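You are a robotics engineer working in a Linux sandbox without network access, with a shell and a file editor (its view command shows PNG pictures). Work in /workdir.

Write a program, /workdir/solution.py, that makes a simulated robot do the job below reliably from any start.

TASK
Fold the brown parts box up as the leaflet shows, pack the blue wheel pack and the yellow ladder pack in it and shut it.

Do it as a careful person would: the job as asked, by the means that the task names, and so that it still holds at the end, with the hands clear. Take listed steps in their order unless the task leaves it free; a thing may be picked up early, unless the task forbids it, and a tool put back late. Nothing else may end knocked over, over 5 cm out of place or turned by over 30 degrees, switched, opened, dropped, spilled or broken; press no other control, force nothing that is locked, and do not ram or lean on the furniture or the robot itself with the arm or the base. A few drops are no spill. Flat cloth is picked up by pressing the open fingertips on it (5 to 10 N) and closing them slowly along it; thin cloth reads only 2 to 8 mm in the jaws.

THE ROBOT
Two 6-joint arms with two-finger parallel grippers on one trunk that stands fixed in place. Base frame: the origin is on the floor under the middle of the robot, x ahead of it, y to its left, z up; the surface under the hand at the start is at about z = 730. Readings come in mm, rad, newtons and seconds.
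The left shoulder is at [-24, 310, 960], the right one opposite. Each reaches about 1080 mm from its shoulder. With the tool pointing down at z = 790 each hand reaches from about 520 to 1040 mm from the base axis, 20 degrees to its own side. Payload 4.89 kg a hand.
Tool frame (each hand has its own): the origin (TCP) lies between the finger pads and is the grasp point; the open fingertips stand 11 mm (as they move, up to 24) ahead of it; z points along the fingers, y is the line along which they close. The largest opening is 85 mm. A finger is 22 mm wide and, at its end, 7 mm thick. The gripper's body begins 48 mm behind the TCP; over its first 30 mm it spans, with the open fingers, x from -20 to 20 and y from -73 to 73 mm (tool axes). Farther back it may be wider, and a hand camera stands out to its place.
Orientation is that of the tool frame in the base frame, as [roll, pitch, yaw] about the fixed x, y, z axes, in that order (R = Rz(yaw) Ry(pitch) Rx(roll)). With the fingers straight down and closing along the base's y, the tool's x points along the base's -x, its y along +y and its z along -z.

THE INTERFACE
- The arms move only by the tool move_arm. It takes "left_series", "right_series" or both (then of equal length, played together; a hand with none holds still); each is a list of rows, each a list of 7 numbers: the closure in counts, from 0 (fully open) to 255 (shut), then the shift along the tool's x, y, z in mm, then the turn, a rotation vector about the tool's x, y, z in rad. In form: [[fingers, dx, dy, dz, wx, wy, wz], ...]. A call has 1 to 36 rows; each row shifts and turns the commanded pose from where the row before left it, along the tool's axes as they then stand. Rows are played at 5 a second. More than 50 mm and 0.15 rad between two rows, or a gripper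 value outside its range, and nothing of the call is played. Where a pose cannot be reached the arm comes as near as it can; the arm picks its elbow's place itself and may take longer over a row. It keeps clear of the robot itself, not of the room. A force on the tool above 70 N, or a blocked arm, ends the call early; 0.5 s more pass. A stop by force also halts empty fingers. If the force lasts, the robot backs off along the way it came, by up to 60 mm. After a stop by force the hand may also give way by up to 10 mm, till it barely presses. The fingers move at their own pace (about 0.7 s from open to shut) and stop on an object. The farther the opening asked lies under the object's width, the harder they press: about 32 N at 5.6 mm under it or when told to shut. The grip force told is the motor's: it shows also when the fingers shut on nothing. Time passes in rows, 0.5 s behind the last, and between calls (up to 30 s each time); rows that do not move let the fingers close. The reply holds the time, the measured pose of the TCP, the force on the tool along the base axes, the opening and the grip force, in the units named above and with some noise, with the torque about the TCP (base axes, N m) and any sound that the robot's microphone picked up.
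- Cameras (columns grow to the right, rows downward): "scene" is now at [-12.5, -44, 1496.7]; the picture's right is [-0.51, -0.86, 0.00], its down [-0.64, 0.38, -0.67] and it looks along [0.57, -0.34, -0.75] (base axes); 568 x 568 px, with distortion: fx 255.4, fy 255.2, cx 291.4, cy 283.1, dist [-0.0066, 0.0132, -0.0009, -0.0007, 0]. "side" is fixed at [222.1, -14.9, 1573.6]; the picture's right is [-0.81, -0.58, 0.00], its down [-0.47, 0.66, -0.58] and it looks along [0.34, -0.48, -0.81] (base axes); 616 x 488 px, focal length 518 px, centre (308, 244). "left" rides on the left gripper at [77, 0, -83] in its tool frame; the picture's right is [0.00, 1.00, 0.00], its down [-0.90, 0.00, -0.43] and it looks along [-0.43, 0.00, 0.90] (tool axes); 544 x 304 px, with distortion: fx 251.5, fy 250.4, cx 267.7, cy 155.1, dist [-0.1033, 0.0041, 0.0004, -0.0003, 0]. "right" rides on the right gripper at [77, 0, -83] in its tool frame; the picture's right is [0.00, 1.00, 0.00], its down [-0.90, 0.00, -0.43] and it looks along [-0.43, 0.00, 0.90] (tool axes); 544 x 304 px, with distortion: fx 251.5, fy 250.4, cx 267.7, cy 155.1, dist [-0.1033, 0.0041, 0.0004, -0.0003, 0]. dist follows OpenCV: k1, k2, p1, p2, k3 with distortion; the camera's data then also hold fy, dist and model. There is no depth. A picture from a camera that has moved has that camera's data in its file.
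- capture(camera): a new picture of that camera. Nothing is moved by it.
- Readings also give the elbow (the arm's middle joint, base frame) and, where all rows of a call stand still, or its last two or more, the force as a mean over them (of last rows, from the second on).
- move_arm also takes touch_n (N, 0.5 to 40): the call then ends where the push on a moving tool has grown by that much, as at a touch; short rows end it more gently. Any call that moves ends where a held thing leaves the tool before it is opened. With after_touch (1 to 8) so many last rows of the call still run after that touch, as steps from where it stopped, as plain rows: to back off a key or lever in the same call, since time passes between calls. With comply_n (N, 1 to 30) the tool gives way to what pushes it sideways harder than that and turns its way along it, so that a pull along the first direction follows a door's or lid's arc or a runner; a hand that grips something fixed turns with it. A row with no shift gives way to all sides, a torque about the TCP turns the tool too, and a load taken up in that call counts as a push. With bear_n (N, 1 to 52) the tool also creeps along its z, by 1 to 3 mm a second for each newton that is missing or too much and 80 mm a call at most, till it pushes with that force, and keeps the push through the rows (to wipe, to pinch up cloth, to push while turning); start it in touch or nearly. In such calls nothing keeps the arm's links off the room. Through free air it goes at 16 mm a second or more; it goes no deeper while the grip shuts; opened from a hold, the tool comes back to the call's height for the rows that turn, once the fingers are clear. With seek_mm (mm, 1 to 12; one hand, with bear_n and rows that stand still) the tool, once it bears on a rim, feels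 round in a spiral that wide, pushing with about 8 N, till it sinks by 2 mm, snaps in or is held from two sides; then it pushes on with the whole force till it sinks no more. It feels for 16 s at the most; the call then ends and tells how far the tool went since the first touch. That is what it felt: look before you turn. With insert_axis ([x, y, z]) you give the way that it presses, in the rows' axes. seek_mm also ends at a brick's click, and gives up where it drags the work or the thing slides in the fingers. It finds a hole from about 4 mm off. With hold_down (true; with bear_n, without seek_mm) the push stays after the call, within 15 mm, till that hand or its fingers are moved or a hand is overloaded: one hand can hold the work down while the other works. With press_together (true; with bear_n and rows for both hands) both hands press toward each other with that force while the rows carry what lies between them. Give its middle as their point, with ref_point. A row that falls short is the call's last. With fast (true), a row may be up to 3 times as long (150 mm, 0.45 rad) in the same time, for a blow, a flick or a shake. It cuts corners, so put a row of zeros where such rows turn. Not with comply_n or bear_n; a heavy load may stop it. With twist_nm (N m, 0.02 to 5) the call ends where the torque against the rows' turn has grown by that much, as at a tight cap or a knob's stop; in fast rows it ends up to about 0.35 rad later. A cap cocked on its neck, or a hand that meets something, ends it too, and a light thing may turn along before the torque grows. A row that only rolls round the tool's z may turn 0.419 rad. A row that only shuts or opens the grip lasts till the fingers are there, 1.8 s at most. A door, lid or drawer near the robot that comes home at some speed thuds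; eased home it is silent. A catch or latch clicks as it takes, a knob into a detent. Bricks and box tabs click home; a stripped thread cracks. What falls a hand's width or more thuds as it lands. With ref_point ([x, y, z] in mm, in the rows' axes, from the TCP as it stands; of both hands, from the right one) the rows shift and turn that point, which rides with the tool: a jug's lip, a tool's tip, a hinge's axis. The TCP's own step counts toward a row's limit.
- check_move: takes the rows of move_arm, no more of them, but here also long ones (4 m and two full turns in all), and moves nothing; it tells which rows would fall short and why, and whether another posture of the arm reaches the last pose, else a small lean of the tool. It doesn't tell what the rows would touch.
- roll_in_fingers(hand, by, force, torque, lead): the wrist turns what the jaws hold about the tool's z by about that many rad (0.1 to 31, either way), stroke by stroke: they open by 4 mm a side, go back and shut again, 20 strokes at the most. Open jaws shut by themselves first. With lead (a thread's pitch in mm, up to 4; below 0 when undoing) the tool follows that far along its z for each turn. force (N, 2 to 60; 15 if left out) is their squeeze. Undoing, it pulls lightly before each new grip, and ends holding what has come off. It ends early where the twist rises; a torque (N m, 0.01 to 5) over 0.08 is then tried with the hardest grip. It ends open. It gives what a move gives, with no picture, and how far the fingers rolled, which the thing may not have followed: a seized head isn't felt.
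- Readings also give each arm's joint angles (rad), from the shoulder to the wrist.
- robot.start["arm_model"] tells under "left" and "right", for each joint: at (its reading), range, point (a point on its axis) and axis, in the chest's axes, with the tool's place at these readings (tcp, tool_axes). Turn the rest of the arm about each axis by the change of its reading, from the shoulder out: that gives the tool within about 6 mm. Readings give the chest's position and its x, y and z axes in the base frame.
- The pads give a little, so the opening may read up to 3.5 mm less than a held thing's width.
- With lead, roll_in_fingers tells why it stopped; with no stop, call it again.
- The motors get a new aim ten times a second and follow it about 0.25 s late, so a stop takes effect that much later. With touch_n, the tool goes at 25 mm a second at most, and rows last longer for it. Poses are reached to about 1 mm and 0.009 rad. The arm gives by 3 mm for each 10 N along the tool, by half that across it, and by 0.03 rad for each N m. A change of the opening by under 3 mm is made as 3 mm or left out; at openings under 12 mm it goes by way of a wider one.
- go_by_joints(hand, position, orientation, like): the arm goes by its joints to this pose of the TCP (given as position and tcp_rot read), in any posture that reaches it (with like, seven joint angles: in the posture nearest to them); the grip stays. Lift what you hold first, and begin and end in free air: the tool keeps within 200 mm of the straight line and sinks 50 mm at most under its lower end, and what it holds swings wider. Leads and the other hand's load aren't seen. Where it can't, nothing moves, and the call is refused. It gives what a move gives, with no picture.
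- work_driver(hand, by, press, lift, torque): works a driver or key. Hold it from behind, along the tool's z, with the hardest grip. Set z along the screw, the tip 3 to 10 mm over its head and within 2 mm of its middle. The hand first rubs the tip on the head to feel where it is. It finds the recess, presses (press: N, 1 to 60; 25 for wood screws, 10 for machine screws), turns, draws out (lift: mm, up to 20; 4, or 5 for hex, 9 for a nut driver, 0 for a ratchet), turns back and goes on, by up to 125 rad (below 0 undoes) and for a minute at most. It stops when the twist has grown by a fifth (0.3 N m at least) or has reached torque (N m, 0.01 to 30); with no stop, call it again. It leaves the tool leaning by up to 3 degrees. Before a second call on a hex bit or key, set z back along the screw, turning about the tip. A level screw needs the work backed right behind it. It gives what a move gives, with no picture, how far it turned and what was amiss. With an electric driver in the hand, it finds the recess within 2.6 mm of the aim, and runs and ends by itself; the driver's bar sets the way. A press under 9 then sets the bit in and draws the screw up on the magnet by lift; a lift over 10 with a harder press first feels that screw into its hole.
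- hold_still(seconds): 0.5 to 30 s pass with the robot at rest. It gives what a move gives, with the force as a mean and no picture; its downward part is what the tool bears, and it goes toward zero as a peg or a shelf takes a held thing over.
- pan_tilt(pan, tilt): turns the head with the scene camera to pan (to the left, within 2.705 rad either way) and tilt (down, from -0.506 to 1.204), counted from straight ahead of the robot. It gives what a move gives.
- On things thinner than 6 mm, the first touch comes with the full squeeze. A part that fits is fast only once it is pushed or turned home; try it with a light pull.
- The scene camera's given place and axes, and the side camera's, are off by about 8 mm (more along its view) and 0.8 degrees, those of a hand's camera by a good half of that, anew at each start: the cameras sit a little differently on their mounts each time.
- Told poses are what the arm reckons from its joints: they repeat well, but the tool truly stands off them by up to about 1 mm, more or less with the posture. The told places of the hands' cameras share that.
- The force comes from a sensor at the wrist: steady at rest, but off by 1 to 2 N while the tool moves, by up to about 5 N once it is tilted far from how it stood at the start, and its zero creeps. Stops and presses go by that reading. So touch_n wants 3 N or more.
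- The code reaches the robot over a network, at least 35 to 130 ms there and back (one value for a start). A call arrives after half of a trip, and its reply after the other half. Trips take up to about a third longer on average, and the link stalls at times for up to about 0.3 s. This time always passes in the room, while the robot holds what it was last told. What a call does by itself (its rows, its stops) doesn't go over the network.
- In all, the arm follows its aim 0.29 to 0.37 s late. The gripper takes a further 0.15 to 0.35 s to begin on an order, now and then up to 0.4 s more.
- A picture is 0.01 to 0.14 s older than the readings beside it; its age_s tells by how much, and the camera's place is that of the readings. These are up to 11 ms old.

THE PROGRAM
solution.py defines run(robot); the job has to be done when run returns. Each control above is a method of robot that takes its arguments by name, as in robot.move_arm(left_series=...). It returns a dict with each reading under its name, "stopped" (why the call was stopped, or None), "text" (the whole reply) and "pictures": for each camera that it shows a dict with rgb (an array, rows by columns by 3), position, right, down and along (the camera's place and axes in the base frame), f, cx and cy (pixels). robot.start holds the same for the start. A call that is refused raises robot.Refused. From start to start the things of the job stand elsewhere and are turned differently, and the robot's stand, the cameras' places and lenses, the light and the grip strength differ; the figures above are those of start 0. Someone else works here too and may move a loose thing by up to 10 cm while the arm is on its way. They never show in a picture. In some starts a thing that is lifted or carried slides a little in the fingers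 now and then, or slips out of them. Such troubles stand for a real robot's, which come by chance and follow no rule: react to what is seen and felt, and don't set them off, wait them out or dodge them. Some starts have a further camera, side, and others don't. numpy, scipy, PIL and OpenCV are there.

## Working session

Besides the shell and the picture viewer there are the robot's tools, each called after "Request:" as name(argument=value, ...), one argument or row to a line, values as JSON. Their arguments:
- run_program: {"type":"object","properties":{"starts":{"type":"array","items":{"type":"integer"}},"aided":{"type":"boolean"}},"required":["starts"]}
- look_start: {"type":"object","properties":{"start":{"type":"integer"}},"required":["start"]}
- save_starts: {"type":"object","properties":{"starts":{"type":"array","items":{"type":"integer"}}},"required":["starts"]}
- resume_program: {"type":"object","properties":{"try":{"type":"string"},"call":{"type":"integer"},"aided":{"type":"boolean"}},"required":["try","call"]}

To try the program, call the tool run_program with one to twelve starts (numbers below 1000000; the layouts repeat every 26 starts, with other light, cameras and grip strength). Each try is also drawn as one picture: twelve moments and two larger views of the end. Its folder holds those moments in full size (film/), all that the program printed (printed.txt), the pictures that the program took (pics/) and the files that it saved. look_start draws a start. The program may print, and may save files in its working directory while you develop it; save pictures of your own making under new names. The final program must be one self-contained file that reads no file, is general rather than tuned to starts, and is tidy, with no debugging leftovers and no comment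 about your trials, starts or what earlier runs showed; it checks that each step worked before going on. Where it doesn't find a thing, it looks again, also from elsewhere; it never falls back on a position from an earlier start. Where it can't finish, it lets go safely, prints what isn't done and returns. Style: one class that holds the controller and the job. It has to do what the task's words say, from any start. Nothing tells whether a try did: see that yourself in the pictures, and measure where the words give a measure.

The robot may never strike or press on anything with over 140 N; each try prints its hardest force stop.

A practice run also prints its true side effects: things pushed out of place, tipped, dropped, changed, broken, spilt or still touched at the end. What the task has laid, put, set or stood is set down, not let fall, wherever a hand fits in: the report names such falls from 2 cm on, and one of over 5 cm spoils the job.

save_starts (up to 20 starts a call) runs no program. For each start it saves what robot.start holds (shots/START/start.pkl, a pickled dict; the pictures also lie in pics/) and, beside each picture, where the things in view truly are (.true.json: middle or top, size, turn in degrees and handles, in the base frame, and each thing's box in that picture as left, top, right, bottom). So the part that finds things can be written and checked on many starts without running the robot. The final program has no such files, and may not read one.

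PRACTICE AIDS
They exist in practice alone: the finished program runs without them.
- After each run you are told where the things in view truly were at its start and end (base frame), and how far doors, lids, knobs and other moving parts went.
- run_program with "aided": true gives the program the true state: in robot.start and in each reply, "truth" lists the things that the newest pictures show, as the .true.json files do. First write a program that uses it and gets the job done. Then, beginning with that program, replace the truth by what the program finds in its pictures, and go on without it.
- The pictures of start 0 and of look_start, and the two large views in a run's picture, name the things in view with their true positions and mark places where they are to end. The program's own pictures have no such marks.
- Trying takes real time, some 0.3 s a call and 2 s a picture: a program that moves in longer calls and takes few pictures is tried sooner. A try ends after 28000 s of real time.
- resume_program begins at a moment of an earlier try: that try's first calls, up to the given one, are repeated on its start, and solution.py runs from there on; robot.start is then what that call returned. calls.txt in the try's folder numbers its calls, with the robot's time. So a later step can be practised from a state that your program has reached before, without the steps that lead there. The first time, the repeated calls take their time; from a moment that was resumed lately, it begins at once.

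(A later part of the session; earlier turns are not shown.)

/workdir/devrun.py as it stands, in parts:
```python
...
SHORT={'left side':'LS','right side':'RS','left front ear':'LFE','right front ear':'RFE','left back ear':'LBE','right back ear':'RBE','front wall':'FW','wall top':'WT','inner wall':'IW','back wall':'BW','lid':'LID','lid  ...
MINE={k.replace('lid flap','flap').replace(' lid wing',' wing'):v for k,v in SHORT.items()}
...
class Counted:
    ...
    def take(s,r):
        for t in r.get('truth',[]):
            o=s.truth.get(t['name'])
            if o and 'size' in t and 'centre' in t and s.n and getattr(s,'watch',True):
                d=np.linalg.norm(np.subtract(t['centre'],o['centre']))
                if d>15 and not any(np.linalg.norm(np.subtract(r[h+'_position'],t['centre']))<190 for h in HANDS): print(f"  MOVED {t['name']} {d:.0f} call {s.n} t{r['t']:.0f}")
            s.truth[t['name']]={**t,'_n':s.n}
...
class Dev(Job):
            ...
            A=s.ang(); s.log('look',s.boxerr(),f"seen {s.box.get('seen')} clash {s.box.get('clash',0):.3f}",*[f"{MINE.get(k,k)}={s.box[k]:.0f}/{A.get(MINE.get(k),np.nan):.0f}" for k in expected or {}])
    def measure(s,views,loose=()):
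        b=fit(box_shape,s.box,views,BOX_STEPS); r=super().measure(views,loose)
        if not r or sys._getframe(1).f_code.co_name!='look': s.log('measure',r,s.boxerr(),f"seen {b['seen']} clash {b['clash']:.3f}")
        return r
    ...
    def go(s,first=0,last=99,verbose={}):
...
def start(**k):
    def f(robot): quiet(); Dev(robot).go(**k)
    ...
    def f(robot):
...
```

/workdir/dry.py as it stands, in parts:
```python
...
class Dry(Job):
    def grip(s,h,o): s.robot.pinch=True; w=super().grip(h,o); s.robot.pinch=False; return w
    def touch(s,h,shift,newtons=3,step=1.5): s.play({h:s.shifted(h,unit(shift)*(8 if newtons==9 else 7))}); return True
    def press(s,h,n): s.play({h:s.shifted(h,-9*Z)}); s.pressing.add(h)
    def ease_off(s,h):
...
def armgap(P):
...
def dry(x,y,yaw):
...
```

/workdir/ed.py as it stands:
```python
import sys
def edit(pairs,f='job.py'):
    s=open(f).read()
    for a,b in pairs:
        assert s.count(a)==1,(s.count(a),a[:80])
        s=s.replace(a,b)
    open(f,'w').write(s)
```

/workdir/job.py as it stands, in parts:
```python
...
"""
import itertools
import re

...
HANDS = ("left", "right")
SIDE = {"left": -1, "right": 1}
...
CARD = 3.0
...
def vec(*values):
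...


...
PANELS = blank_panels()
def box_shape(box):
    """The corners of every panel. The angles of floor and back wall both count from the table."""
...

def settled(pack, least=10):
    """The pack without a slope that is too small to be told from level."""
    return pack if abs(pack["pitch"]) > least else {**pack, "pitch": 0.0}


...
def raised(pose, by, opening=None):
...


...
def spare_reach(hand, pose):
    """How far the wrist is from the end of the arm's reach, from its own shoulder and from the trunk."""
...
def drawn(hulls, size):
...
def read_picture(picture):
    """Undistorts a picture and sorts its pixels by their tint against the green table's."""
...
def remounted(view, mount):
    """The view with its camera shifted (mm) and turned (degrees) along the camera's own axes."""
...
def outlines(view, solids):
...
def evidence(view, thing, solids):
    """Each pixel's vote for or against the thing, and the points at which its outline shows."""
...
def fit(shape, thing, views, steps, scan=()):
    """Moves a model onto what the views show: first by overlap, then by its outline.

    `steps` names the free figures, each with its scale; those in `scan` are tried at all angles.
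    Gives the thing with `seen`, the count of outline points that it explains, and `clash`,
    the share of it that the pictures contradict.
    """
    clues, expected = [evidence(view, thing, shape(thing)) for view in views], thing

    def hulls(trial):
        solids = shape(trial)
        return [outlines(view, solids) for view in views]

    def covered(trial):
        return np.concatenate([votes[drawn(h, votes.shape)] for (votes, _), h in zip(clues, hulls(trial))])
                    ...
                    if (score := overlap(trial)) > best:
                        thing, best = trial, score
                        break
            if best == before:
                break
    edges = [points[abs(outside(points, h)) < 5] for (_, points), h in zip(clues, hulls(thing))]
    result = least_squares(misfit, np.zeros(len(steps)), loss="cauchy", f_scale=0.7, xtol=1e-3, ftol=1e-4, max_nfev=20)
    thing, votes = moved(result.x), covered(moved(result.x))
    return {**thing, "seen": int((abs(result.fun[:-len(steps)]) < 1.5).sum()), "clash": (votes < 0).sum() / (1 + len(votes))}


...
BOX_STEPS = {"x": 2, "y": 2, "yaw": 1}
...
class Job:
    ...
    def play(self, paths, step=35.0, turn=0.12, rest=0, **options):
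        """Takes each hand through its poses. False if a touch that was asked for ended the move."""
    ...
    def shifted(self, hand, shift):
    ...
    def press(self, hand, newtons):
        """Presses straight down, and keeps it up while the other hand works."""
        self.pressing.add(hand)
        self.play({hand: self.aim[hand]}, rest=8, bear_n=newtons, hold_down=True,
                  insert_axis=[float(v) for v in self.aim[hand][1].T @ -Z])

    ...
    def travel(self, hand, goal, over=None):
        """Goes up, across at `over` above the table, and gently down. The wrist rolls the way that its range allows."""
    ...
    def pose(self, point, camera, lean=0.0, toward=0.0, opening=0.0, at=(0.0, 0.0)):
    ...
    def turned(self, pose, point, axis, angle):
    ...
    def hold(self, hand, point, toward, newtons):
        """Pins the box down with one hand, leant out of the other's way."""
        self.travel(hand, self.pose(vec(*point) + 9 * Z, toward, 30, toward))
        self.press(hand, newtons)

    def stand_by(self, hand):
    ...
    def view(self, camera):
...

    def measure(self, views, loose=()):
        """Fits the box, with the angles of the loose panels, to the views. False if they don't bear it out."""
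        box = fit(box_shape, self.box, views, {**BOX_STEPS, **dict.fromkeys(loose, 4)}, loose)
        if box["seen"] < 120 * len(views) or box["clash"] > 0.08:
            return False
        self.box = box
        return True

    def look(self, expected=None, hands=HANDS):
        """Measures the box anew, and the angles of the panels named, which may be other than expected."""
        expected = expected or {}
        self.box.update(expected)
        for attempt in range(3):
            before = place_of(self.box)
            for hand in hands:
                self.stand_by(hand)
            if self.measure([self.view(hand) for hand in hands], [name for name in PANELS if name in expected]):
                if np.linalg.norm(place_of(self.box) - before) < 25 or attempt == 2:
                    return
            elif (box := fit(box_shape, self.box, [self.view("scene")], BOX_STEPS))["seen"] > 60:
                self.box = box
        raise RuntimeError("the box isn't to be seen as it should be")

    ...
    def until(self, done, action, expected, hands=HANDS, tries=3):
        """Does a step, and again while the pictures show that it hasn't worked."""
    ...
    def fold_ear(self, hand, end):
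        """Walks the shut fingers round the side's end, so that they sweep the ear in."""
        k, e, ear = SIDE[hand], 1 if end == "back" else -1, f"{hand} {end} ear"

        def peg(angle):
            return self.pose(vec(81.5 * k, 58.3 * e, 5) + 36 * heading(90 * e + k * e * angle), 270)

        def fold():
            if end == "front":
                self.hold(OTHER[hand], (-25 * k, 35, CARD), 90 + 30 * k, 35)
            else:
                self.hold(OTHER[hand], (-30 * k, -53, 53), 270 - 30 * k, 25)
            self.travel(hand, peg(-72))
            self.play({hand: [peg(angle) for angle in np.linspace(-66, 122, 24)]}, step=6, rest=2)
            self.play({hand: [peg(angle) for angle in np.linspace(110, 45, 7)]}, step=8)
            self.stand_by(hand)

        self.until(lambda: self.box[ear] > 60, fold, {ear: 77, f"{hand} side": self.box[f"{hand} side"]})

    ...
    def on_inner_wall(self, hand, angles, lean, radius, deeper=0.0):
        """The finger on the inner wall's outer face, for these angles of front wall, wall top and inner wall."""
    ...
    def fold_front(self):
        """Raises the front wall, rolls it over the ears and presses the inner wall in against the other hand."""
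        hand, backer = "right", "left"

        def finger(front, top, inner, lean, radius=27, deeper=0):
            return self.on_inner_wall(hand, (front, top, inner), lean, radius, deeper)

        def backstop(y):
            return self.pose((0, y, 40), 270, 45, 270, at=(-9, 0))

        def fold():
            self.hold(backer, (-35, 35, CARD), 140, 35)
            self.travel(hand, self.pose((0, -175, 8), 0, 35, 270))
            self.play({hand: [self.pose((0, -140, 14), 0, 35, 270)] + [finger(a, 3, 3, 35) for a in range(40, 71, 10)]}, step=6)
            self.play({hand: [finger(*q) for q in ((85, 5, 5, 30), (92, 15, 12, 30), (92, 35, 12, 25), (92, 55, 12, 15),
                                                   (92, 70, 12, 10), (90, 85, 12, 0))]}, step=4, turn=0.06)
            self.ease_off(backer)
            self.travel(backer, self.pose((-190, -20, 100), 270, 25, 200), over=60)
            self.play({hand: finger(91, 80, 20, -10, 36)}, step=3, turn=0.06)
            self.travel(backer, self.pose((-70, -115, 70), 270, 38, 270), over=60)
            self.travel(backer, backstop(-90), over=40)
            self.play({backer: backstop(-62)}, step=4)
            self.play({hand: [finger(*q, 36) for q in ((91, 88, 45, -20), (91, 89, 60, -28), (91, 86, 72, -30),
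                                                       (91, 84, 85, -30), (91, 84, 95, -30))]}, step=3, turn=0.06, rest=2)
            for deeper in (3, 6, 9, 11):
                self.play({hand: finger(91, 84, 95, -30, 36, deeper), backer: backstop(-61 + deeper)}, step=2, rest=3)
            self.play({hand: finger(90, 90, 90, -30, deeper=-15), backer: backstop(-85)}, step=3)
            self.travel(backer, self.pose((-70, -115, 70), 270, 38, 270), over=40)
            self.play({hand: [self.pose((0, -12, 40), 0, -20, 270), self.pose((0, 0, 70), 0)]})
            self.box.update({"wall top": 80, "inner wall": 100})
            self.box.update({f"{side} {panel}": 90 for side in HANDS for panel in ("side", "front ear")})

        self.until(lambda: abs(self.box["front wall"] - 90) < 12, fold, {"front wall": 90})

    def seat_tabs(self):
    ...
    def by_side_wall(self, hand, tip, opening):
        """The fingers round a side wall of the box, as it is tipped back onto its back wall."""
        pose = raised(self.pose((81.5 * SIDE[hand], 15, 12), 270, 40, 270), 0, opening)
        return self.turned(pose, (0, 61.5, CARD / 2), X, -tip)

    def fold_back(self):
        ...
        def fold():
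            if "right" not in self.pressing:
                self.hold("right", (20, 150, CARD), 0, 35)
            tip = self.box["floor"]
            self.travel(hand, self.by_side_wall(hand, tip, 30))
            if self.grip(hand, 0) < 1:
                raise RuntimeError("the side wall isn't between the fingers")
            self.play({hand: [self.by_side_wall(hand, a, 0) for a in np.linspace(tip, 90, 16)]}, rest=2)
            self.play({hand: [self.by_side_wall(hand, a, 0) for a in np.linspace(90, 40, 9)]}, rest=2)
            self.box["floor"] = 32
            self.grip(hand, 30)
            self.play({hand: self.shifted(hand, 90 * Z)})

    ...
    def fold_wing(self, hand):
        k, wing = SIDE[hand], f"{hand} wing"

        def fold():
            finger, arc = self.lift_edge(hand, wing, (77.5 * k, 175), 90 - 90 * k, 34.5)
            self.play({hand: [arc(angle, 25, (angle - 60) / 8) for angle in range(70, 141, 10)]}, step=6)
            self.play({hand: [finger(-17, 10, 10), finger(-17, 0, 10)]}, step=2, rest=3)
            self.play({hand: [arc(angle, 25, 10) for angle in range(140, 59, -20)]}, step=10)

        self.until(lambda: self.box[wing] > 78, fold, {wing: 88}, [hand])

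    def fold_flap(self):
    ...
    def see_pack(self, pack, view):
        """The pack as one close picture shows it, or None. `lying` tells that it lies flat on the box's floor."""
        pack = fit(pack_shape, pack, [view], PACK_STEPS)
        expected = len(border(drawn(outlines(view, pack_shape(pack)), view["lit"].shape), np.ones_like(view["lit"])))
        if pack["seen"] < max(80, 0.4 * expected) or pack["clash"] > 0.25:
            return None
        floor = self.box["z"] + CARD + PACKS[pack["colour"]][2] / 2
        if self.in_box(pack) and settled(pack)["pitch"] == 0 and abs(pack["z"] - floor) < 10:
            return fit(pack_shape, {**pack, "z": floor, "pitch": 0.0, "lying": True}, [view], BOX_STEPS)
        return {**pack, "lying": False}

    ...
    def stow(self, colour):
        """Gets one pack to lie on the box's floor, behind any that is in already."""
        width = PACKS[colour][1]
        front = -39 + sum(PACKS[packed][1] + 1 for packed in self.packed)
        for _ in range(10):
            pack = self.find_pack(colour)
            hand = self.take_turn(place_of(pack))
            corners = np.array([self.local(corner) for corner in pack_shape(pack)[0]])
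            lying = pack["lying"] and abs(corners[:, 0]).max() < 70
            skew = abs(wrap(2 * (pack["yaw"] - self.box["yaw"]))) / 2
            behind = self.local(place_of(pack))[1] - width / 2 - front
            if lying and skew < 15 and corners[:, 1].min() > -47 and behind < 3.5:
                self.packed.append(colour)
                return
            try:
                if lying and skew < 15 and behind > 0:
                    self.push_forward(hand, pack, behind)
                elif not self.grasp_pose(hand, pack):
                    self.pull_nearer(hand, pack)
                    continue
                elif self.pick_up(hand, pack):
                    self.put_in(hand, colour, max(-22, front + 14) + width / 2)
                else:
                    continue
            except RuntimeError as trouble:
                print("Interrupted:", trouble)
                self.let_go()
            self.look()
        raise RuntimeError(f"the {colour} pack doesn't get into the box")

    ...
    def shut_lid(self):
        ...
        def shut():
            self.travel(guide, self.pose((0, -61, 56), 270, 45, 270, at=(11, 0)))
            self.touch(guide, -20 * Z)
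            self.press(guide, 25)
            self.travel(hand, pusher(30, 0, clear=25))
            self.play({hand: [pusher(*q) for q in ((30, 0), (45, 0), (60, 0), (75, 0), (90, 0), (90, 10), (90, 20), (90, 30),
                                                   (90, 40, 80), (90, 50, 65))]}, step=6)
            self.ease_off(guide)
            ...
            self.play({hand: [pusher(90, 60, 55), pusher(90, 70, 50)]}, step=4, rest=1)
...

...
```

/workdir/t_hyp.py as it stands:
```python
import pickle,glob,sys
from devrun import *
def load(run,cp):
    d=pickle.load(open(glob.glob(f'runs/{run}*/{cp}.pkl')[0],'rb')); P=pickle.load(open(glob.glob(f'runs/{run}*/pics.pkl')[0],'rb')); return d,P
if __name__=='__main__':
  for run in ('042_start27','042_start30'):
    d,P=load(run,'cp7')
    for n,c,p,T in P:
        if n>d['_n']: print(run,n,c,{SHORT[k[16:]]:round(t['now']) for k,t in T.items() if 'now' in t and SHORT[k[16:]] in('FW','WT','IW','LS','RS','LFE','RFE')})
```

```bash
cd /workdir; sed -i 's/(-190, -20, 100), 270, 25, 200/(-150, -20, 100), 270, 22, 200/' job.py; python3 - <<'E'
import dry,clear
from job import *
log,j=dry.dry(540,170,-68)
last=None
for tag,names,P,m in log:
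    if 'roll the' in tag and 'left' in m and ('824' in names or '826' in names):
        k=names; v=(clear.gap(P['left'],P['right']),dry.armgap(P),spare_reach('left',P['left']))
        if k!=last: print(); print(k,end=' ')
        last=k; print('%.0f/%.0f/%.0f'%v,end=' ')
E
cat > t_hyp2.py <<'E'
from t_hyp import *
import time
INV={v:k for k,v in MINE.items()}
def case(run,cp,calls,expected,before):
    d,P=load(run,cp); box=d['box']; V=[remounted(read_picture(p),d['mounts'][c]) for n,c,p,T in P if n in calls]; T=[T for n,c,p,T in P if n in calls][-1]
    A={MINE[k] :None for k in MINE}; A={SHORT[k[16:]]:round(t['now']) for k,t in T.items() if 'now' in t}
    print(run,calls,'truth',[A[MINE[k]] for k in expected],T['brown parts box']['centre'])
    for t in (1,.5,0):
        b={**box,**before,**{k:t*v+(1-t)*before.get(k,box[k]) for k,v in expected.items()}}; t0=time.time()
        r=fit(box_shape,b,V,{**BOX_STEPS,**dict.fromkeys(expected,4)},list(expected))
        S=box_shape(r); sc=sum(evidence(v,r,S)[0][drawn(outlines(v,S),v['lit'].shape)].sum() for v in V)
        print('  ',t,[round(r[k]) for k in expected],'%.0f %.0f'%(r['x'],r['y']),'seen',r['seen'],'clash %.3f'%r['clash'],'score',sc,'%.1fs'%(time.time()-t0))
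F={'front wall':90,'wall top':80,'inner wall':100}
case('042_start30','cp7',(124,125),F,{})
case('042_start33','cp7',(138,139),F,{})
case('042_start39','cp7',(123,124),F,{})
S={'back wall':88,'lid':93,'flap':86}
d,P=load('042_start33','cp15'); print([(n,c) for n,c,p,T in P if n>299])
N=[n for n,c,p,T in P if n>299]
case('042_start33','cp15',N[:2],S,{}); case('042_start33','cp15',N[2:4],S,{})
d,P=load('042_start39','cp15'); N=[n for n,c,p,T in P if n>276]; case('042_start39','cp15',N[:2],S,{})
E
python3 t_hyp2.py
```

```text
travel:466 fold:824 until:701 6/65/277 9/62/277 9/61/264 9/61/252 10/61/240 12/62/228 15/63/216 19/65/204 21/68/191 23/70/179 25/73/167 26/77/155 28/81/143 30/86/131 34/91/119 39/96/107 45/101/96 52/107/84 60/113/72 66/119/61 66/119/61 
travel:466 fold:826 until:701 69/127/61 52/116/44 48/111/35 48/111/35 45/108/43 50/114/57 64/126/76 64/126/76 042_start30 (124, 125) truth [51, 47, 7] [600.0, 174.0, 731.0]
   1 [49, 69, -15] 599 172 seen 1731 clash 0.009 score 46203.0 0.4s
   0.5 [49, 70, -15] 599 172 seen 1731 clash 0.009 score 46203.0 0.5s
   0 [49, 62, -6] 599 172 seen 1606 clash 0.009 score 46189.0 0.4s
042_start33 (138, 139) truth [90, 75, 104] [554.0, -52.0, 732.0]
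   1 [90, 18, 103] 555 -52 seen 1389 clash 0.018 score 41185.0 0.4s
   0.5 [90, 57, 51] 555 -52 seen 1391 clash 0.017 score 41197.0 0.4s
   0 [91, 10, 9] 555 -52 seen 1394 clash 0.020 score 41073.0 0.4s
042_start39 (123, 124) truth [90, 76, 102] [620.0, 162.0, 731.0]
   1 [90, 80, 100] 620 161 seen 1402 clash 0.014 score 41863.0 0.3s
   0.5 [90, 47, 50] 620 161 seen 1401 clash 0.014 score 41858.0 0.3s
   0 [90, 23, 85] 620 161 seen 1399 clash 0.014 score 41855.0 0.4s
[(320, 'left'), (321, 'right'), (342, 'left'), (343, 'right'), (364, 'left'), (365, 'right')]
042_start33 [320, 321] truth [20, 39, 55] [559.0, -48.0, 731.0]
   1 [-7, 74, 19] 560 -49 seen 945 clash 0.019 score 26125.0 0.6s
   0.5 [43, 63, 50] 623 -42 seen 217 clash 0.089 score 16982.0 0.4s
   0 [18, 42, 55] 560 -49 seen 1315 clash 0.004 score 27466.0 0.4s
042_start33 [342, 343] truth [19, 39, 54] [560.0, -48.0, 731.0]
   1 [16, 43, 53] 561 -49 seen 1260 clash 0.003 score 27864.0 0.4s
   0.5 [45, 60, 51] 625 -42 seen 216 clash 0.086 score 17115.0 0.4s
   0 [16, 42, 54] 561 -49 seen 1334 clash 0.003 score 27858.0 0.4s
042_start39 [297, 298] truth [87, 94, 85] [625.0, 163.0, 731.0]
   1 [86, 95, 86] 624 162 seen 778 clash 0.008 score 17279.0 0.3s
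   0.5 [105, 76, 72] 625 162 seen 690 clash 0.008 score 17058.0 0.4s
   0 [27, -29, 184] 482 136 seen 312 clash 0.251 score 5332.0 0.6s
```

```bash
cd /workdir; cat > e2.py <<'E'
from ed import edit
edit([
# fit gives a score
('''    Gives the thing with `seen`, the count of outline points that it explains, and `clash`,
    the share of it that the pictures contradict.
''','''    Gives the thing with `seen`, the count of outline points that it explains, `votes`, the pixels
    for it less those against it, and `clash`, the share of it that the pictures contradict.
'''),
('''    return {**thing, "seen": int((abs(result.fun[:-len(steps)]) < 1.5).sum()), "clash": (votes < 0).sum() / (1 + len(votes))}''',
 '''    return {**thing, "seen": int((abs(result.fun[:-len(steps)]) < 1.5).sum()), "votes": votes.sum(),
            "clash": (votes < 0).sum() / (1 + len(votes))}'''),
('''    def measure(self, views, loose=()):
        """Fits the box, with the angles of the loose panels, to the views. False if they don't bear it out."""
        box = fit(box_shape, self.box, views, {**BOX_STEPS, **dict.fromkeys(loose, 4)}, loose)
        if box["seen"]''','''    def measure(self, views, *guesses):
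        """Fits the box to the views, from each guess at some panels' angles. False if they don't bear it out."""
        box = max((fit(box_shape, {**self.box, **guess}, views, {**BOX_STEPS, **dict.fromkeys(guess, 4)}, list(guess))
                   for guess in guesses or [{}]), key=lambda found: found["votes"])
        if box["seen"]'''),
('''        expected = expected or {}
        self.box.update(expected)
        for attempt''','''        guesses = [expected, {name: self.box[name] for name in expected}] if expected else []
        self.box.update(expected or {})
        for attempt'''),
('''[self.view(hand) for hand in hands], [name for name in PANELS if name in expected]):''','''[self.view(hand) for hand in hands], *guesses):'''),
# hold
('''        self.travel(hand, self.pose(vec(*point) + 9 * Z, toward, 30, toward))
        self.press(hand, newtons)
''','''        self.travel(hand, self.pose(vec(*point) + 11 * Z, toward, 30, toward))
        self.press(hand, newtons)
'''),
('''        """Presses straight down, and keeps it up while the other hand works."""
        self.pressing.add(hand)
''','''        """Feels for what lies just below, presses on it, and keeps that up while the other hand works."""
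        if not self.touch(hand, -20 * Z, 4, 2.5):
            raise RuntimeError("there is nothing to press on")
        self.pressing.add(hand)
'''),
('''            self.touch(guide, -20 * Z)
''',''),
# draw back
('''        for hand in hands:
            self.ease_off(hand)
            if 0 < self.state[hand + "_width"] - self.aim[hand][2] and self.state[hand + "_width"] > 1.5:
                self.grip(hand, min(85.0, self.state[hand + "_width"] + 20))
            self.play({hand: self.shifted(hand, -30 * self.aim[hand][1][:, 2])}, step=8)
''','''        """Frees the hands from the box, as far as they can go."""
        for hand in hands:
            with contextlib.suppress(RuntimeError):
                self.ease_off(hand)
                if self.state[hand + "_width"] > max(1.5, self.aim[hand][2] + 1):
                    self.grip(hand, min(85.0, self.state[hand + "_width"] + 20))
                self.play({hand: self.shifted(hand, -25 * self.aim[hand][1][:, 2])}, step=8)
'''),
('import itertools\n','import contextlib\nimport itertools\n'),
# ears
('''            self.play({hand: [peg(angle) for angle in np.linspace(-66, 122, 24)]}, step=6, rest=2)
            self.play({hand: [peg(angle) for angle in np.linspace(110, 45, 7)]}, step=8)''',
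'''            self.play({hand: [peg(angle) for angle in np.linspace(-66, sweep, 25)]}, step=6, rest=2)
            self.play({hand: [peg(angle) for angle in np.linspace(sweep - 12, 45, 7)]}, step=8)'''),
('''        k, e, ear = SIDE[hand], 1 if end == "back" else -1, f"{hand} {end} ear"
''','''        k, ear = SIDE[hand], f"{hand} {end} ear"
        e, sweep, rest = (1, 134, 87) if end == "back" else (-1, 122, 77)
'''),
('''        self.until(lambda: self.box[ear] > 60, fold, {ear: 77, ''','''        self.until(lambda: self.box[ear] > rest - 17, fold, {ear: rest, '''),
# front
('''        def finger(front, top, inner, lean, radius=27, deeper=0):
            return self.on_inner_wall(hand, (front, top, inner), lean, radius, deeper)
''','''        chain = {"front wall": 90, "wall top": 80, "inner wall": 100}

        def finger(front, top, inner, lean, radius=27, deeper=0):
            angles = np.maximum((front, top, inner), [self.box[name] for name in chain])
            return self.on_inner_wall(hand, angles, lean, radius, deeper)
'''),
('''        hand, backer = "right", "left"

''','''        hand, backer = "right", "left"
'''),
('''            self.box.update({"wall top": 80, "inner wall": 100})
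            self.box.update({f"{side} {panel}": 90 for side in HANDS for panel in ("side", "front ear")})

        self.until(lambda: abs(self.box["front wall"] - 90) < 12, fold, {"front wall": 90})
''','''
        self.until(lambda: abs(self.box["front wall"] - 90) < 12, fold, chain)
        self.box.update({**chain, **{f"{side} {panel}": 90 for side in HANDS for panel in ("side", "front ear")}})
'''),
# back wall
('''np.linspace(tip, 90, 16)]''','''np.linspace(tip, 97, 17)]'''),
('''np.linspace(90, 40, 9)]''','''np.linspace(97, 40, 9)]'''),
('''        return self.turned(pose, (0, 61.5, CARD / 2), X, -tip)''','''        return self.turned(raised(pose, -min(1.5, tip / 10)), (0, 61.5, CARD / 2), X, -tip)'''),
('''        self.until(lambda: self.box[wing] > 78, fold, {wing: 88}, [hand])
''','''        self.until(lambda: self.box[wing] > 55, fold, {wing: 88}, [hand])
        self.box[wing] = 90
'''),
# packs
('''def settled(pack, least=10):''','''def settled(pack, least=12):'''),
('''abs(pack["z"] - floor) < 10:''','''abs(pack["z"] - floor) < 13:'''),
('''            if lying and skew < 15 and corners[:, 1].min() > -47 and behind < 3.5:''','''            if lying and skew < 15 and -5 < behind < 3.5:'''),
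])
edit([
('''    def measure(s,views,loose=()):
        b=fit(box_shape,s.box,views,BOX_STEPS); r=super().measure(views,loose)
        if not r or sys._getframe(1).f_code.co_name!='look': s.log(''','''    def measure(s,views,*g):
        r=super().measure(views,*g); b=s.box if r else fit(box_shape,s.box,views,BOX_STEPS)
        if not r or sys._getframe(1).f_code.co_name!='look': s.log('''),
('''                if d>15 and not any(np.linalg.norm(np.subtract(r[h+'_position'],t['centre']))<190 for h in HANDS): print(f"  MOVED {t['name']} {d:.0f} call {s.n} t{r['t']:.0f}")''',
'''                near=min(np.linalg.norm(np.subtract(r[h+'_position'],t['centre'])) for h in HANDS); f=sys._getframe(2); w=[]
                while f and len(w)<4: w.append(f.f_code.co_name); f=f.f_back
                if d>15 and (near>190 or ('travel' in w and 'put_in' not in w) or ('put_in' in w and near>60)): print(f"  MOVED {t['name']} {d:.0f} call {s.n} t{r['t']:.0f} near {near:.0f}",*w[1:])'''),
],'devrun.py')
edit([('''    def press(s,h,n): s.play({h:s.shifted(h,-9*Z)})''','''    def press(s,h,n): s.play({h:s.shifted(h,-11*Z)})''')],'dry.py')
E
python3 e2.py; python3 dry.py 600 140 -81 | grep -E "\[|rows"; cat > solution.py <<'E'
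import sys; sys.path.insert(0,'/workdir')
from devrun import *
run=start()
E
```

```text
the left side up     arms 69 gap 9 [fold:762 until:706 fold_side:766] low 35 near 623 reachl 148 reachr 176 roll 82
the right side up    arms 69 gap 9 [fold:762 until:706 fold_side:766] low 35 near 615 reachl 260 reachr 172 roll 82
the front wall over  arms 61 gap -6 [fold:842 until:706 fold_front:847] low 26 near 290 reachl 93 reachr 43 roll 49
the lid's wings and  arms 64 gap 15 [fold:900 until:706 fold_flap:903] low 35 near 687 reachl 84 reachr 38 roll 82
1717 rows
```

Request:
run_program(
  starts=[27,30,33,28],
  aided=true,
)

```text
start 27: the program ran to its end; ended at 764 s after 307 calls; force stops 0; side effects: none; picture: runs/047_start27/film.png
truly, at the start (base frame, mm): brown parts box middle [692.0, 115.0, 731.0], turned -75.0 degrees; blue wheel pack middle [982.0, -67.0, 747.0], turned -65.0 degrees; brown parts box inside top [694.0, 115.0, 733.0], turned -75.0 degrees; yellow ladder pack middle [900.0, -105.0, 747.0], turned -65.0 degrees; brown parts box left side middle [666.0, 214.0, 731.0], turned to 0.0 degrees (shut 90.0, open 0.0); brown parts box left back ear middle [746.0, 235.0, 731.0], turned to 0.0 degrees (shut 90.0, open 0.0); brown parts box left front ear middle [584.0, 193.0, 731.0], turned to -0.0 degrees (shut 90.0, open 0.0); brown parts box right front ear middle [636.0, -7.0, 731.0], turned to -0.0 degrees (shut 90.0, open 0.0); brown parts box left lid wing middle [828.0, 246.0, 731.0], turned to 0.0 degrees (shut 90.0, open 0.0); brown parts box inner wall middle [564.0, 81.0, 731.0], turned to 0.0 degrees (shut 90.0, open 0.0); brown parts box right side middle [719.0, 15.0, 731.0], turned to 0.0 degrees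 (shut 90.0, open 0.0); brown parts box wall top middle [588.0, 87.0, 731.0], turned to -0.0 degrees (shut 90.0, open 0.0); brown parts box back wall middle [773.0, 136.0, 731.0], turned to -0.0 degrees (shut 90.0, open 0.0); brown parts box front wall middle [612.0, 94.0, 731.0], turned to -0.0 degrees (shut 90.0, open 0.0); brown parts box lid middle [848.0, 156.0, 731.0], turned to -0.0 degrees (shut 90.0, open 0.0); parts box leaflet middle [1023.0, 282.0, 863.0], turned -54.0 degrees
truly, at the end (base frame, mm): brown parts box middle [587.0, 126.0, 731.0], turned -80.0 degrees; blue wheel pack middle [606.0, 126.0, 741.0], turned 107.0 degrees; brown parts box inside top [588.0, 126.0, 733.0], turned -80.0 degrees; yellow ladder pack middle [560.0, 120.0, 741.0], turned 101.0 degrees; brown parts box left lid wing middle [577.0, 202.0, 761.0], turned to 90.7 degrees (shut 90.0, open 0.0); brown parts box right lid wing middle [605.0, 51.0, 761.0], turned to 89.2 degrees (shut 90.0, open 0.0); brown parts box left side middle [572.0, 206.0, 753.0], turned to 89.9 degrees (shut 90.0, open 0.0); brown parts box right side middle [601.0, 46.0, 753.0], turned to 90.0 degrees (shut 90.0, open 0.0); brown parts box left back ear middle [634.0, 193.0, 753.0], turned to 89.3 degrees (shut 90.0, open 0.0); brown parts box right back ear middle [655.0, 80.0, 753.0], turned to 89.3 degrees (shut 90.0, open 0.0); brown parts box lid middle [594.0, 127.0, 777.0], turned to 90.9 degrees (shut 90.0, open 0.0); brown parts box left front ear middle [520.0, 169.0, 753.0], turned to 89.5 degrees (shut 90.0, open 0.0); brown parts box right front ear middle [539.0, 62.0, 753.0], turned to 89.5 degrees (shut 90.0, open 0.0); brown parts box wall top middle [529.0, 115.0, 775.0],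 turned to 81.8 degrees (shut 90.0, open 0.0); brown parts box back wall middle [649.0, 137.0, 753.0], turned to 86.8 degrees (shut 90.0, open 0.0); brown parts box lid flap middle [537.0, 117.0, 762.0], turned to 88.1 degrees (shut 90.0, open 0.0)
truly, parts that move: brown parts box left side turns from 90 (shut) to 0 (open) degrees: 0 at the start, 0 to 160.7 on the way, 89.9 at the end; brown parts box left back ear turns from 90 (shut) to 0 (open) degrees: 0 at the start, -77.9 to 155.9 on the way, 89.3 at the end; brown parts box left front ear turns from 90 (shut) to 0 (open) degrees: -0 at the start, -77.9 to 141.2 on the way, 89.5 at the end; brown parts box right front ear turns from 90 (shut) to 0 (open) degrees: -0 at the start, -75.2 to 144.6 on the way, 89.5 at the end; brown parts box left lid wing turns from 90 (shut) to 0 (open) degrees: 0 at the start, 0 to 172 on the way, 90.7 at the end; brown parts box inner wall turns from 90 (shut) to 0 (open) degrees: 0 at the start, 0 to 110.1 on the way, 97.2 at the end; brown parts box right side turns from 90 (shut) to 0 (open) degrees: 0 at the start, 0 to 159.9 on the way, 90 at the end; brown parts box wall top turns from 90 (shut) to 0 (open) degrees: -0 at the start, -0 to 96.9 on the way, 81.8 at the end

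start 30: the program ran to its end; ended at 869 s after 360 calls; force stops 1, the hardest at 76 N; side effects: none; picture: runs/047_start30/film.png
truly, at the start (base frame, mm): brown parts box middle [804.0, 103.0, 731.0], turned 137.0 degrees; blue wheel pack middle [1034.0, -78.0, 747.0], turned -149.0 degrees; brown parts box inside top [803.0, 102.0, 733.0], turned 137.0 degrees; yellow ladder pack middle [988.0, -1.0, 747.0], turned -149.0 degrees; brown parts box right front ear middle [788.0, 236.0, 731.0], turned to -0.0 degrees (shut 90.0, open 0.0); brown parts box lid flap middle [644.0, -68.0, 731.0], turned to 0.0 degrees (shut 90.0, open 0.0); brown parts box right side middle [729.0, 174.0, 731.0], turned to 0.0 degrees (shut 90.0, open 0.0); brown parts box left lid wing middle [760.0, -80.0, 731.0], turned to 0.0 degrees (shut 90.0, open 0.0); brown parts box lid middle [694.0, -14.0, 731.0], turned to -0.0 degrees (shut 90.0, open 0.0); brown parts box right back ear middle [673.0, 114.0, 731.0], turned to 0.0 degrees (shut 90.0, open 0.0); brown parts box wall top middle [878.0, 182.0, 731.0], turned to -0.0 degrees (shut 90.0, open 0.0); brown parts box front wall middle [861.0, 164.0, 731.0], turned to -0.0 degrees (shut 90.0, open 0.0); brown parts box inner wall middle [895.0, 200.0, 731.0], turned to 0.0 degrees (shut 90.0, open 0.0); brown parts box right lid wing middle [625.0, 47.0, 731.0], turned to 0.0 degrees (shut 90.0, open 0.0); brown parts box left back ear middle [823.0, -27.0, 731.0], turned to 0.0 degrees (shut 90.0, open 0.0); brown parts box back wall middle [748.0, 43.0, 731.0], turned to -0.0 degrees (shut 90.0, open 0.0)
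truly, at the end (base frame, mm): brown parts box middle [586.0, 144.0, 731.0], turned -75.0 degrees; blue wheel pack middle [571.0, 137.0, 741.0], turned -75.0 degrees; brown parts box inside top [588.0, 144.0, 733.0], turned -75.0 degrees; yellow ladder pack middle [611.0, 151.0, 741.0], turned -75.0 degrees; brown parts box left lid wing middle [571.0, 220.0, 757.0], turned to 89.3 degrees (shut 90.0, open 0.0); brown parts box right lid wing middle [611.0, 71.0, 757.0], turned to 89.7 degrees (shut 90.0, open 0.0); brown parts box left side middle [565.0, 223.0, 753.0], turned to 90.3 degrees (shut 90.0, open 0.0); brown parts box right side middle [608.0, 65.0, 753.0], turned to 89.9 degrees (shut 90.0, open 0.0); brown parts box left back ear middle [628.0, 214.0, 753.0], turned to 89.4 degrees (shut 90.0, open 0.0); brown parts box right back ear middle [658.0, 104.0, 753.0], turned to 89.3 degrees (shut 90.0, open 0.0); brown parts box lid middle [593.0, 146.0, 773.0], turned to 94.1 degrees (shut 90.0, open 0.0); brown parts box left front ear middle [516.0, 181.0, 753.0], turned to 89.5 degrees (shut 90.0, open 0.0); brown parts box right front ear middle [544.0, 76.0, 753.0], turned to 89.5 degrees (shut 90.0, open 0.0); brown parts box wall top middle [530.0, 129.0, 775.0], turned to 81.7 degrees (shut 90.0, open 0.0); brown parts box back wall middle [647.0, 160.0, 753.0], turned to 87.1 degrees (shut 90.0, open 0.0); brown parts box lid flap middle [538.0, 131.0, 755.0], turned to 85.4 degrees (shut 90.0, open 0.0)
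truly, parts that move: brown parts box right front ear turns from 90 (shut) to 0 (open) degrees: -0 at the start, -77.3 to 145.4 on the way, 89.5 at the end; brown parts box lid flap turns from 90 (shut) to 0 (open) degrees: 0 at the start, 0 to 108.8 on the way, 85.4 at the end; brown parts box right side turns from 90 (shut) to 0 (open) degrees: 0 at the start, 0 to 160.5 on the way, 89.9 at the end; brown parts box left lid wing turns from 90 (shut) to 0 (open) degrees: 0 at the start, 0 to 171.1 on the way, 89.3 at the end; brown parts box lid turns from 90 (shut) to 0 (open) degrees: -0 at the start, -0.1 to 94.1 on the way, 94.1 at the end; brown parts box right back ear turns from 90 (shut) to 0 (open) degrees: 0 at the start, -77.3 to 162.6 on the way, 89.3 at the end; brown parts box wall top turns from 90 (shut) to 0 (open) degrees: -0 at the start, -0 to 97.2 on the way, 81.7 at the end; brown parts box front wall turns from 90 (shut) to 0 (open) degrees: -0 at the start, -0 to 90.8 on the way, 89.4 at the end

start 33: the program ran to its end; ended at 785 s after 322 calls; force stops 0; side effects: none; picture: runs/047_start33/film.png
truly, at the start (base frame, mm): brown parts box middle [479.0, -319.0, 731.0], turned -38.0 degrees; blue wheel pack middle [497.0, -554.0, 747.0], turned 0.0 degrees; brown parts box inside top [480.0, -318.0, 733.0], turned -38.0 degrees; yellow ladder pack middle [498.0, -644.0, 747.0], turned 0.0 degrees; brown parts box left lid wing middle [508.0, -133.0, 731.0], turned to 0.0 degrees (shut 90.0, open 0.0); brown parts box lid flap middle [625.0, -135.0, 731.0], turned to 0.0 degrees (shut 90.0, open 0.0); spares project board middle [497.0, -599.0, 734.0], turned 0.0 degrees; brown parts box lid middle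 [579.0, -192.0, 731.0], turned to -0.0 degrees (shut 90.0, open 0.0); brown parts box left back ear middle [449.0, -190.0, 731.0], turned to 0.0 degrees (shut 90.0, open 0.0); brown parts box back wall middle [531.0, -254.0, 731.0], turned to -0.0 degrees (shut 90.0, open 0.0); brown parts box right lid wing middle [653.0, -248.0, 731.0], turned to 0.0 degrees (shut 90.0, open 0.0); brown parts box right front ear middle [507.0, -450.0, 731.0], turned to -0.0 degrees (shut 90.0, open 0.0); brown parts box left side middle [398.0, -255.0, 731.0], turned to 0.0 degrees (shut 90.0, open 0.0); brown parts box right back ear middle [611.0, -318.0, 731.0], turned to 0.0 degrees (shut 90.0, open 0.0); brown parts box inner wall middle [396.0, -423.0, 731.0], turned to 0.0 degrees (shut 90.0, open 0.0); brown parts box wall top middle [412.0, -404.0, 731.0], turned to -0.0 degrees (shut 90.0, open 0.0)
truly, at the end (base frame, mm): brown parts box middle [518.0, -62.0, 731.0], turned -90.0 degrees; blue wheel pack middle [499.0, -66.0, 741.0], turned 91.0 degrees; brown parts box inside top [519.0, -62.0, 733.0], turned -90.0 degrees; yellow ladder pack middle [544.0, -62.0, 741.0], turned 89.0 degrees; brown parts box right lid wing middle [522.0, -139.0, 759.0], turned to 90.0 degrees (shut 90.0, open 0.0); brown parts box left lid wing middle [522.0, 15.0, 759.0], turned to 89.6 degrees (shut 90.0, open 0.0); brown parts box right side middle [518.0, -144.0, 753.0], turned to 89.8 degrees (shut 90.0, open 0.0); brown parts box left side middle [517.0, 19.0, 753.0], turned to 89.6 degrees (shut 90.0, open 0.0); brown parts box right back ear middle [576.0, -119.0, 753.0], turned to 89.3 degrees (shut 90.0, open 0.0); brown parts box left back ear middle [576.0, -5.0, 753.0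], turned to 89.3 degrees (shut 90.0, open 0.0); brown parts box lid middle [525.0, -62.0, 775.0], turned to 92.6 degrees (shut 90.0, open 0.0); brown parts box right front ear middle [459.0, -117.0, 753.0], turned to 89.5 degrees (shut 90.0, open 0.0); brown parts box left front ear middle [459.0, -8.0, 753.0], turned to 89.5 degrees (shut 90.0, open 0.0); brown parts box wall top middle [459.0, -63.0, 775.0], turned to 85.8 degrees (shut 90.0, open 0.0); brown parts box back wall middle [580.0, -62.0, 753.0], turned to 87.0 degrees (shut 90.0, open 0.0); brown parts box lid flap middle [467.0, -63.0, 758.0], turned to 86.8 degrees (shut 90.0, open 0.0)
truly, parts that move: brown parts box left lid wing turns from 90 (shut) to 0 (open) degrees: 0 at the start, 0 to 172 on the way, 89.6 at the end; brown parts box lid flap turns from 90 (shut) to 0 (open) degrees: 0 at the start, 0 to 109.2 on the way, 86.8 at the end; brown parts box lid turns from 90 (shut) to 0 (open) degrees: -0 at the start, -0.1 to 92.6 on the way, 92.6 at the end; brown parts box left back ear turns from 90 (shut) to 0 (open) degrees: 0 at the start, -76.2 to 158.7 on the way, 89.3 at the end; brown parts box back wall turns from 90 (shut) to 0 (open) degrees: -0 at the start, -0.9 to 90.6 on the way, 87 at the end; brown parts box right lid wing turns from 90 (shut) to 0 (open) degrees: 0 at the start, 0 to 172 on the way, 90 at the end; brown parts box right front ear turns from 90 (shut) to 0 (open) degrees: -0 at the start, -77.5 to 144.5 on the way, 89.5 at the end; brown parts box left side turns from 90 (shut) to 0 (open) degrees: 0 at the start, 0 to 160.2 on the way, 89.6 at the end

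start 28: the program ran to its end; ended at 882 s after 366 calls; force stops 0; side effects: none; picture: runs/047_start28/film.png
truly, at the start (base frame, mm): brown parts box middle [623.0, 39.0, 731.0], turned -123.0 degrees; blue wheel pack middle [1068.0, -159.0, 747.0], turned -98.0 degrees; brown parts box inside top [624.0, 39.0, 733.0], turned -123.0 degrees; yellow ladder pack middle [979.0, -146.0, 747.0], turned -98.0 degrees; brown parts box right back ear middle [636.0, -92.0, 731.0], turned to 0.0 degrees (shut 90.0, open 0.0); brown parts box right lid wing middle [709.0, -128.0, 731.0], turned to 0.0 degrees (shut 90.0, open 0.0); brown parts box right side middle [566.0, -47.0, 731.0], turned to 0.0 degrees (shut 90.0, open 0.0); brown parts box left front ear middle [608.0, 172.0, 731.0], turned to -0.0 degrees (shut 90.0, open 0.0); brown parts box wall top middle [532.0, 99.0, 731.0], turned to -0.0 degrees (shut 90.0, open 0.0); brown parts box front wall middle [553.0, 85.0, 731.0], turned to -0.0 degrees (shut 90.0, open 0.0); brown parts box inner wall middle [512.0, 112.0, 731.0], turned to 0.0 degrees (shut 90.0, open 0.0); brown parts box left side middle [679.0, 126.0, 731.0], turned to 0.0 degrees (shut 90.0, open 0.0); brown parts box right front ear middle [495.0, 0.0, 731.0], turned to -0.0 degrees (shut 90.0, open 0.0); brown parts box back wall middle [693.0, -6.0, 731.0], turned to -0.0 degrees (shut 90.0, open 0.0); brown parts box left back ear middle [748.0, 80.0, 731.0], turned to 0.0 degrees (shut 90.0, open 0.0); brown parts box lid middle [758.0, -49.0, 731.0], turned to -0.0 degrees (shut 90.0, open 0.0)
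truly, at the end (base frame, mm): brown parts box middle [591.0, 107.0, 731.0], turned -83.0 degrees; blue wheel pack middle [1068.0, -159.0, 747.0], turned -98.0 degrees; brown parts box inside top [592.0, 108.0, 733.0], turned -83.0 degrees; yellow ladder pack middle [565.0, 103.0, 741.0], turned -87.0 degrees; brown parts box right lid wing middle [733.0, 48.0, 805.0], turned to 90.9 degrees (shut 90.0, open 0.0); brown parts box left lid wing middle [714.0, 200.0, 805.0], turned to 91.5 degrees (shut 90.0, open 0.0); brown parts box right side middle [601.0, 27.0, 753.0], turned to 89.9 degrees (shut 90.0, open 0.0); brown parts box left side middle [580.0, 188.0, 753.0], turned to 89.7 degrees (shut 90.0, open 0.0); brown parts box right back ear middle [658.0, 58.0, 753.0], turned to 85.2 degrees (shut 90.0, open 0.0); brown parts box left back ear middle [643.0, 172.0, 753.0], turned to 84.9 degrees (shut 90.0, open 0.0); brown parts box lid flap middle [775.0, 131.0, 842.0], turned to 56.4 degrees (shut 90.0, open 0.0); brown parts box lid middle [731.0, 125.0, 791.0], turned to -0.1 degrees (shut 90.0, open 0.0); brown parts box right front ear middle [539.0, 46.0, 753.0], turned to 89.5 degrees (shut 90.0, open 0.0); brown parts box left front ear middle [526.0, 154.0, 753.0], turned to 89.5 degrees (shut 90.0, open 0.0); brown parts box wall top middle [532.0, 100.0, 775.0], turned to 81.0 degrees (shut 90.0, open 0.0); brown parts box back wall middle [669.0, 117.0, 744.0], turned to 36.6 degrees (shut 90.0, open 0.0)
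truly, parts that move: brown parts box right back ear turns from 90 (shut) to 0 (open) degrees: 0 at the start, -78.9 to 159.3 on the way, 85.2 at the end; brown parts box right lid wing turns from 90 (shut) to 0 (open) degrees: 0 at the start, 0 to 171.7 on the way, 90.9 at the end; brown parts box right side turns from 90 (shut) to 0 (open) degrees: 0 at the start, 0 to 161.2 on the way, 89.9 at the end; brown parts box left front ear turns from 90 (shut) to 0 (open) degrees: -0 at the start, -78.8 to 147.4 on the way, 89.5 at the end; brown parts box wall top turns from 90 (shut) to 0 (open) degrees: -0 at the start, -0 to 96.7 on the way, 81 at the end; brown parts box front wall turns from 90 (shut) to 0 (open) degrees: -0 at the start, -0.1 to 91 on the way, 89.4 at the end; brown parts box inner wall turns from 90 (shut) to 0 (open) degrees: 0 at the start, 0 to 108.3 on the way, 97.9 at the end; brown parts box left side turns from 90 (shut) to 0 (open) degrees: 0 at the start, 0 to 161.1 on the way, 89.7 at the end
```

```bash
cd /workdir; python3 summ.py 047 | cut -c1-620
```

```text
## 047_start27
     ! 12 t21 drag:677 lay_out:693 stopped in row 4 (left hand): the held thing left the tool; the commanded pose is now the  
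   206 t530 pack yellow ok seen 301 clash 0.04 pitch -0 err[ 4.6 -0.6 -5.2] 0.2 tilt0 at[276. 276.  16.]
   LS=90 LBE=89 LFE=90 RFE=90 LW=91 IW=97 RS=90 WT=82 BW=87 FW=89 LID=91 FL=88 RBE=89 RW=89
  blanks 3 worst [2.4, 0.9, 0.9] 570 120 -82 |6 cal(0.9,-0.1,1.9,0.2) |32 LS=88/87 |48 RS=86/85 |64 RFE=75/75 RS=86/81 |76 LFE=79/76 LS=84/83 |88 FW=23/22 |98 FW=90/90 |122 click |125 RBE=85/85 RS=94/90 |138 LBE=80/81 LS=93/90 |150 floor=38/nan |161 LW=120/91 FL=58/56 RW=120/90 |192 BW=34/36 LID=2/-0 |203 y(-0,-5) y(-3,2) y(-1,0) y(3,8) y(5,10) b(1,4) b(-1,5) b(-4,6) b(0,-0) b(-1,2) b(2,4) |285 BW=86/87 LID=93/91 FL=86/88 |307
## 047_start28
     ! 261 t659 travel:470 pull_nearer:998  ['right hand out of reach, approached as far as the arm can: row 11 (row 11: joint 3 at its end (1 is at the shoulder); sh']
   Interrupted: the right hand can't reach
     ! 272 t683 travel:470 pull_nearer:998  ['right hand out of reach, approached as far as the arm can: row 11 (row 11: joint 3 at its end (1 is at the shoulder); sh']
   Interrupted: the right hand can't reach
     ! 283 t707 travel:470 pull_nearer:998  ['right hand out of reach, approached as far as the arm can: row 12 (row 12: joint 3 at its end (1 is at the shoulder); sh']
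   Interrupted: the right hand can't reach
     ! 294 t730 travel:470 pull_nearer:998  ['right hand out of reach, approached as far as the arm can: row 11 (row 11: joint 3 at its end (1 is at the shoulder); sh']
   Interrupted: the right hand can't reach
     ! 305 t754 travel:470 pull_nearer:998  ['right hand out of reach, approached as far as the arm can: row 11 (row 11: joint 3 at its end (1 is at the shoulder); sh']
   Interrupted: the right hand can't reach
     ! 316 t777 travel:470 pull_nearer:998  ['right hand out of reach, approached as far as the arm can: row 11 (row 11: joint 3 at its end (1 is at the shoulder); sh']
   Interrupted: the right hand can't reach
     ! 327 t801 travel:470 pull_nearer:998  ['right hand out of reach, approached as far as the arm can: row 11 (row 11: joint 3 at its end (1 is at the shoulder); sh']
   Interrupted: the right hand can't reach
     ! 338 t824 travel:470 pull_nearer:998  ['right hand out of reach, approached as far as the arm can: row 11 (row 11: joint 3 at its end (1 is at the shoulder); sh']
   Interrupted: the right hand can't reach
     ! 349 t848 travel:470 pull_nearer:998  ['right hand out of reach, approached as far as the arm can: row 11 (row 11: joint 3 at its end (1 is at the shoulder); sh']
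   Interrupted: the right hand can't reach
     ! 360 t871 travel:470 pull_nearer:998  ['right hand out of reach, approached as far as the arm can: row 10 (row 10: joint 3 at its end (1 is at the shoulder); sh']
   Interrupted: the right hand can't reach
   STOPPED the blue pack doesn't get into the box
   RBE=85 RW=91 RS=90 LFE=90 WT=81 FW=89 IW=98 LS=90 RFE=90 BW=37 LBE=85 LID=-0 LW=92 FL=56
  blanks 5 worst [1.6, 2.1, 0.4] 580 110 -83 |6 cal(-0.3,-1.7,-1.0,-0.0) |47 LS=92/88 |63 RS=91/88 |79 RFE=67/67 RS=92/87 |91 LFE=79/76 LS=92/87 |103 FW=23/23 |113 FW=90/90 |137 click |140 RBE=82/83 RS=97/91 |153 LBE=85/85 LS=94/90 |165 floor=38/nan |176 LW=120/92 FL=59/56 RW=120/91 |207 BW=35/37 LID=2/-0 |218 y(-1,-4) y(1,-3) y(-1,-3) y(2,3) y(5,6) b(2,1) b(2,2) b(1,2) b(1,2) b(1,1) b(2,1) b(2,1) b(2,1) b(2,1) b(1,1)
## 047_start30
     ! 20 t54 drag:676 lay_out:693 stopped in row 27 (left hand): the held thing left the tool; the commanded pose is now the 
     ! 96 t246 travel:470 fold:781 stopped in row 22 (left hand): the force on the tool passed its limit at 76 N (the reading 
   Interrupted: stopped in row 22 (left hand): the force on the tool passed its limit at 76 N (the readings are from after the stop); the commanded pose is now the measured 
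   233 t602 pack blue ok seen 284 clash 0.03 pitch 2 err[-4.9 -3.2  5.3] -0.7 tilt0 at[326. 369.  17.]
   244 t623 measure True err(3.1,-0.5,0.4,-0.1) seen 482 clash 0.001
   RFE=90 FL=85 RS=90 LW=89 LID=94 RBE=89 WT=82 FW=89 IW=97 RW=90 LBE=89 BW=87 LFE=90 LS=90
  blanks 5 worst [3.1, 2.3, 0.8] 580 150 -80 |6 cal(2.1,-1.7,0.4,-0.3) |48 LS=87/87 |64 RS=87/86 |80 RFE=80/78 RS=83/81 |92 LS=81/81 LFE=78/75 LS=88/83 |115 FW=21/21 |125 FW=90/90 |149 click |152 RBE=85/85 RS=92/90 |165 LBE=81/83 LS=95/90 |177 floor=37/nan |188 LW=120/90 FL=58/56 RW=61/91 |219 BW=34/36 LID=1/-0 |230 b(2,5) b(1,1) b(-0,-2) b(-4,-3) b(-1,-0) b(-4,-3) y(2,-2) y(0,-1) y(-1,-4) y(-23,6) y(-16,3) y(2,-0) y(4,6) y(2,5) |338 BW=95/87 LID=91/94 FL=38/85 |360
## 047_start33
     ! 34 t74 drag:677 lay_out:693 stopped in row 4 (right hand): the held thing left the tool; the commanded pose is now the 
   LW=90 FL=87 LID=93 LBE=89 BW=87 RW=90 RFE=90 LS=90 RBE=89 IW=93 WT=86 FW=89 RS=90 LFE=90
  blanks 6 worst [2.0, 2.1, 0.8] 510 -60 -89 |6 cal(0.3,0.5,2.6,-0.7) |54 LS=86/86 |70 RS=88/86 |86 RFE=75/75 RS=83/81 |98 LFE=79/75 LS=82/81 |110 FW=23/22 |120 FW=90/90 |144 click |147 RBE=85/84 RS=94/90 |160 LBE=79/82 LS=93/90 |172 floor=36/nan |183 LW=119/91 FL=58/56 RW=120/91 |214 BW=34/36 LID=2/-0 |225 b(7,10) b(3,6) b(-0,1) b(-3,0) b(2,3) y(3,2) y(3,2) y(-1,1) y(4,9) y(4,9) |300 BW=85/87 LID=93/93 FL=86/87 |322
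```

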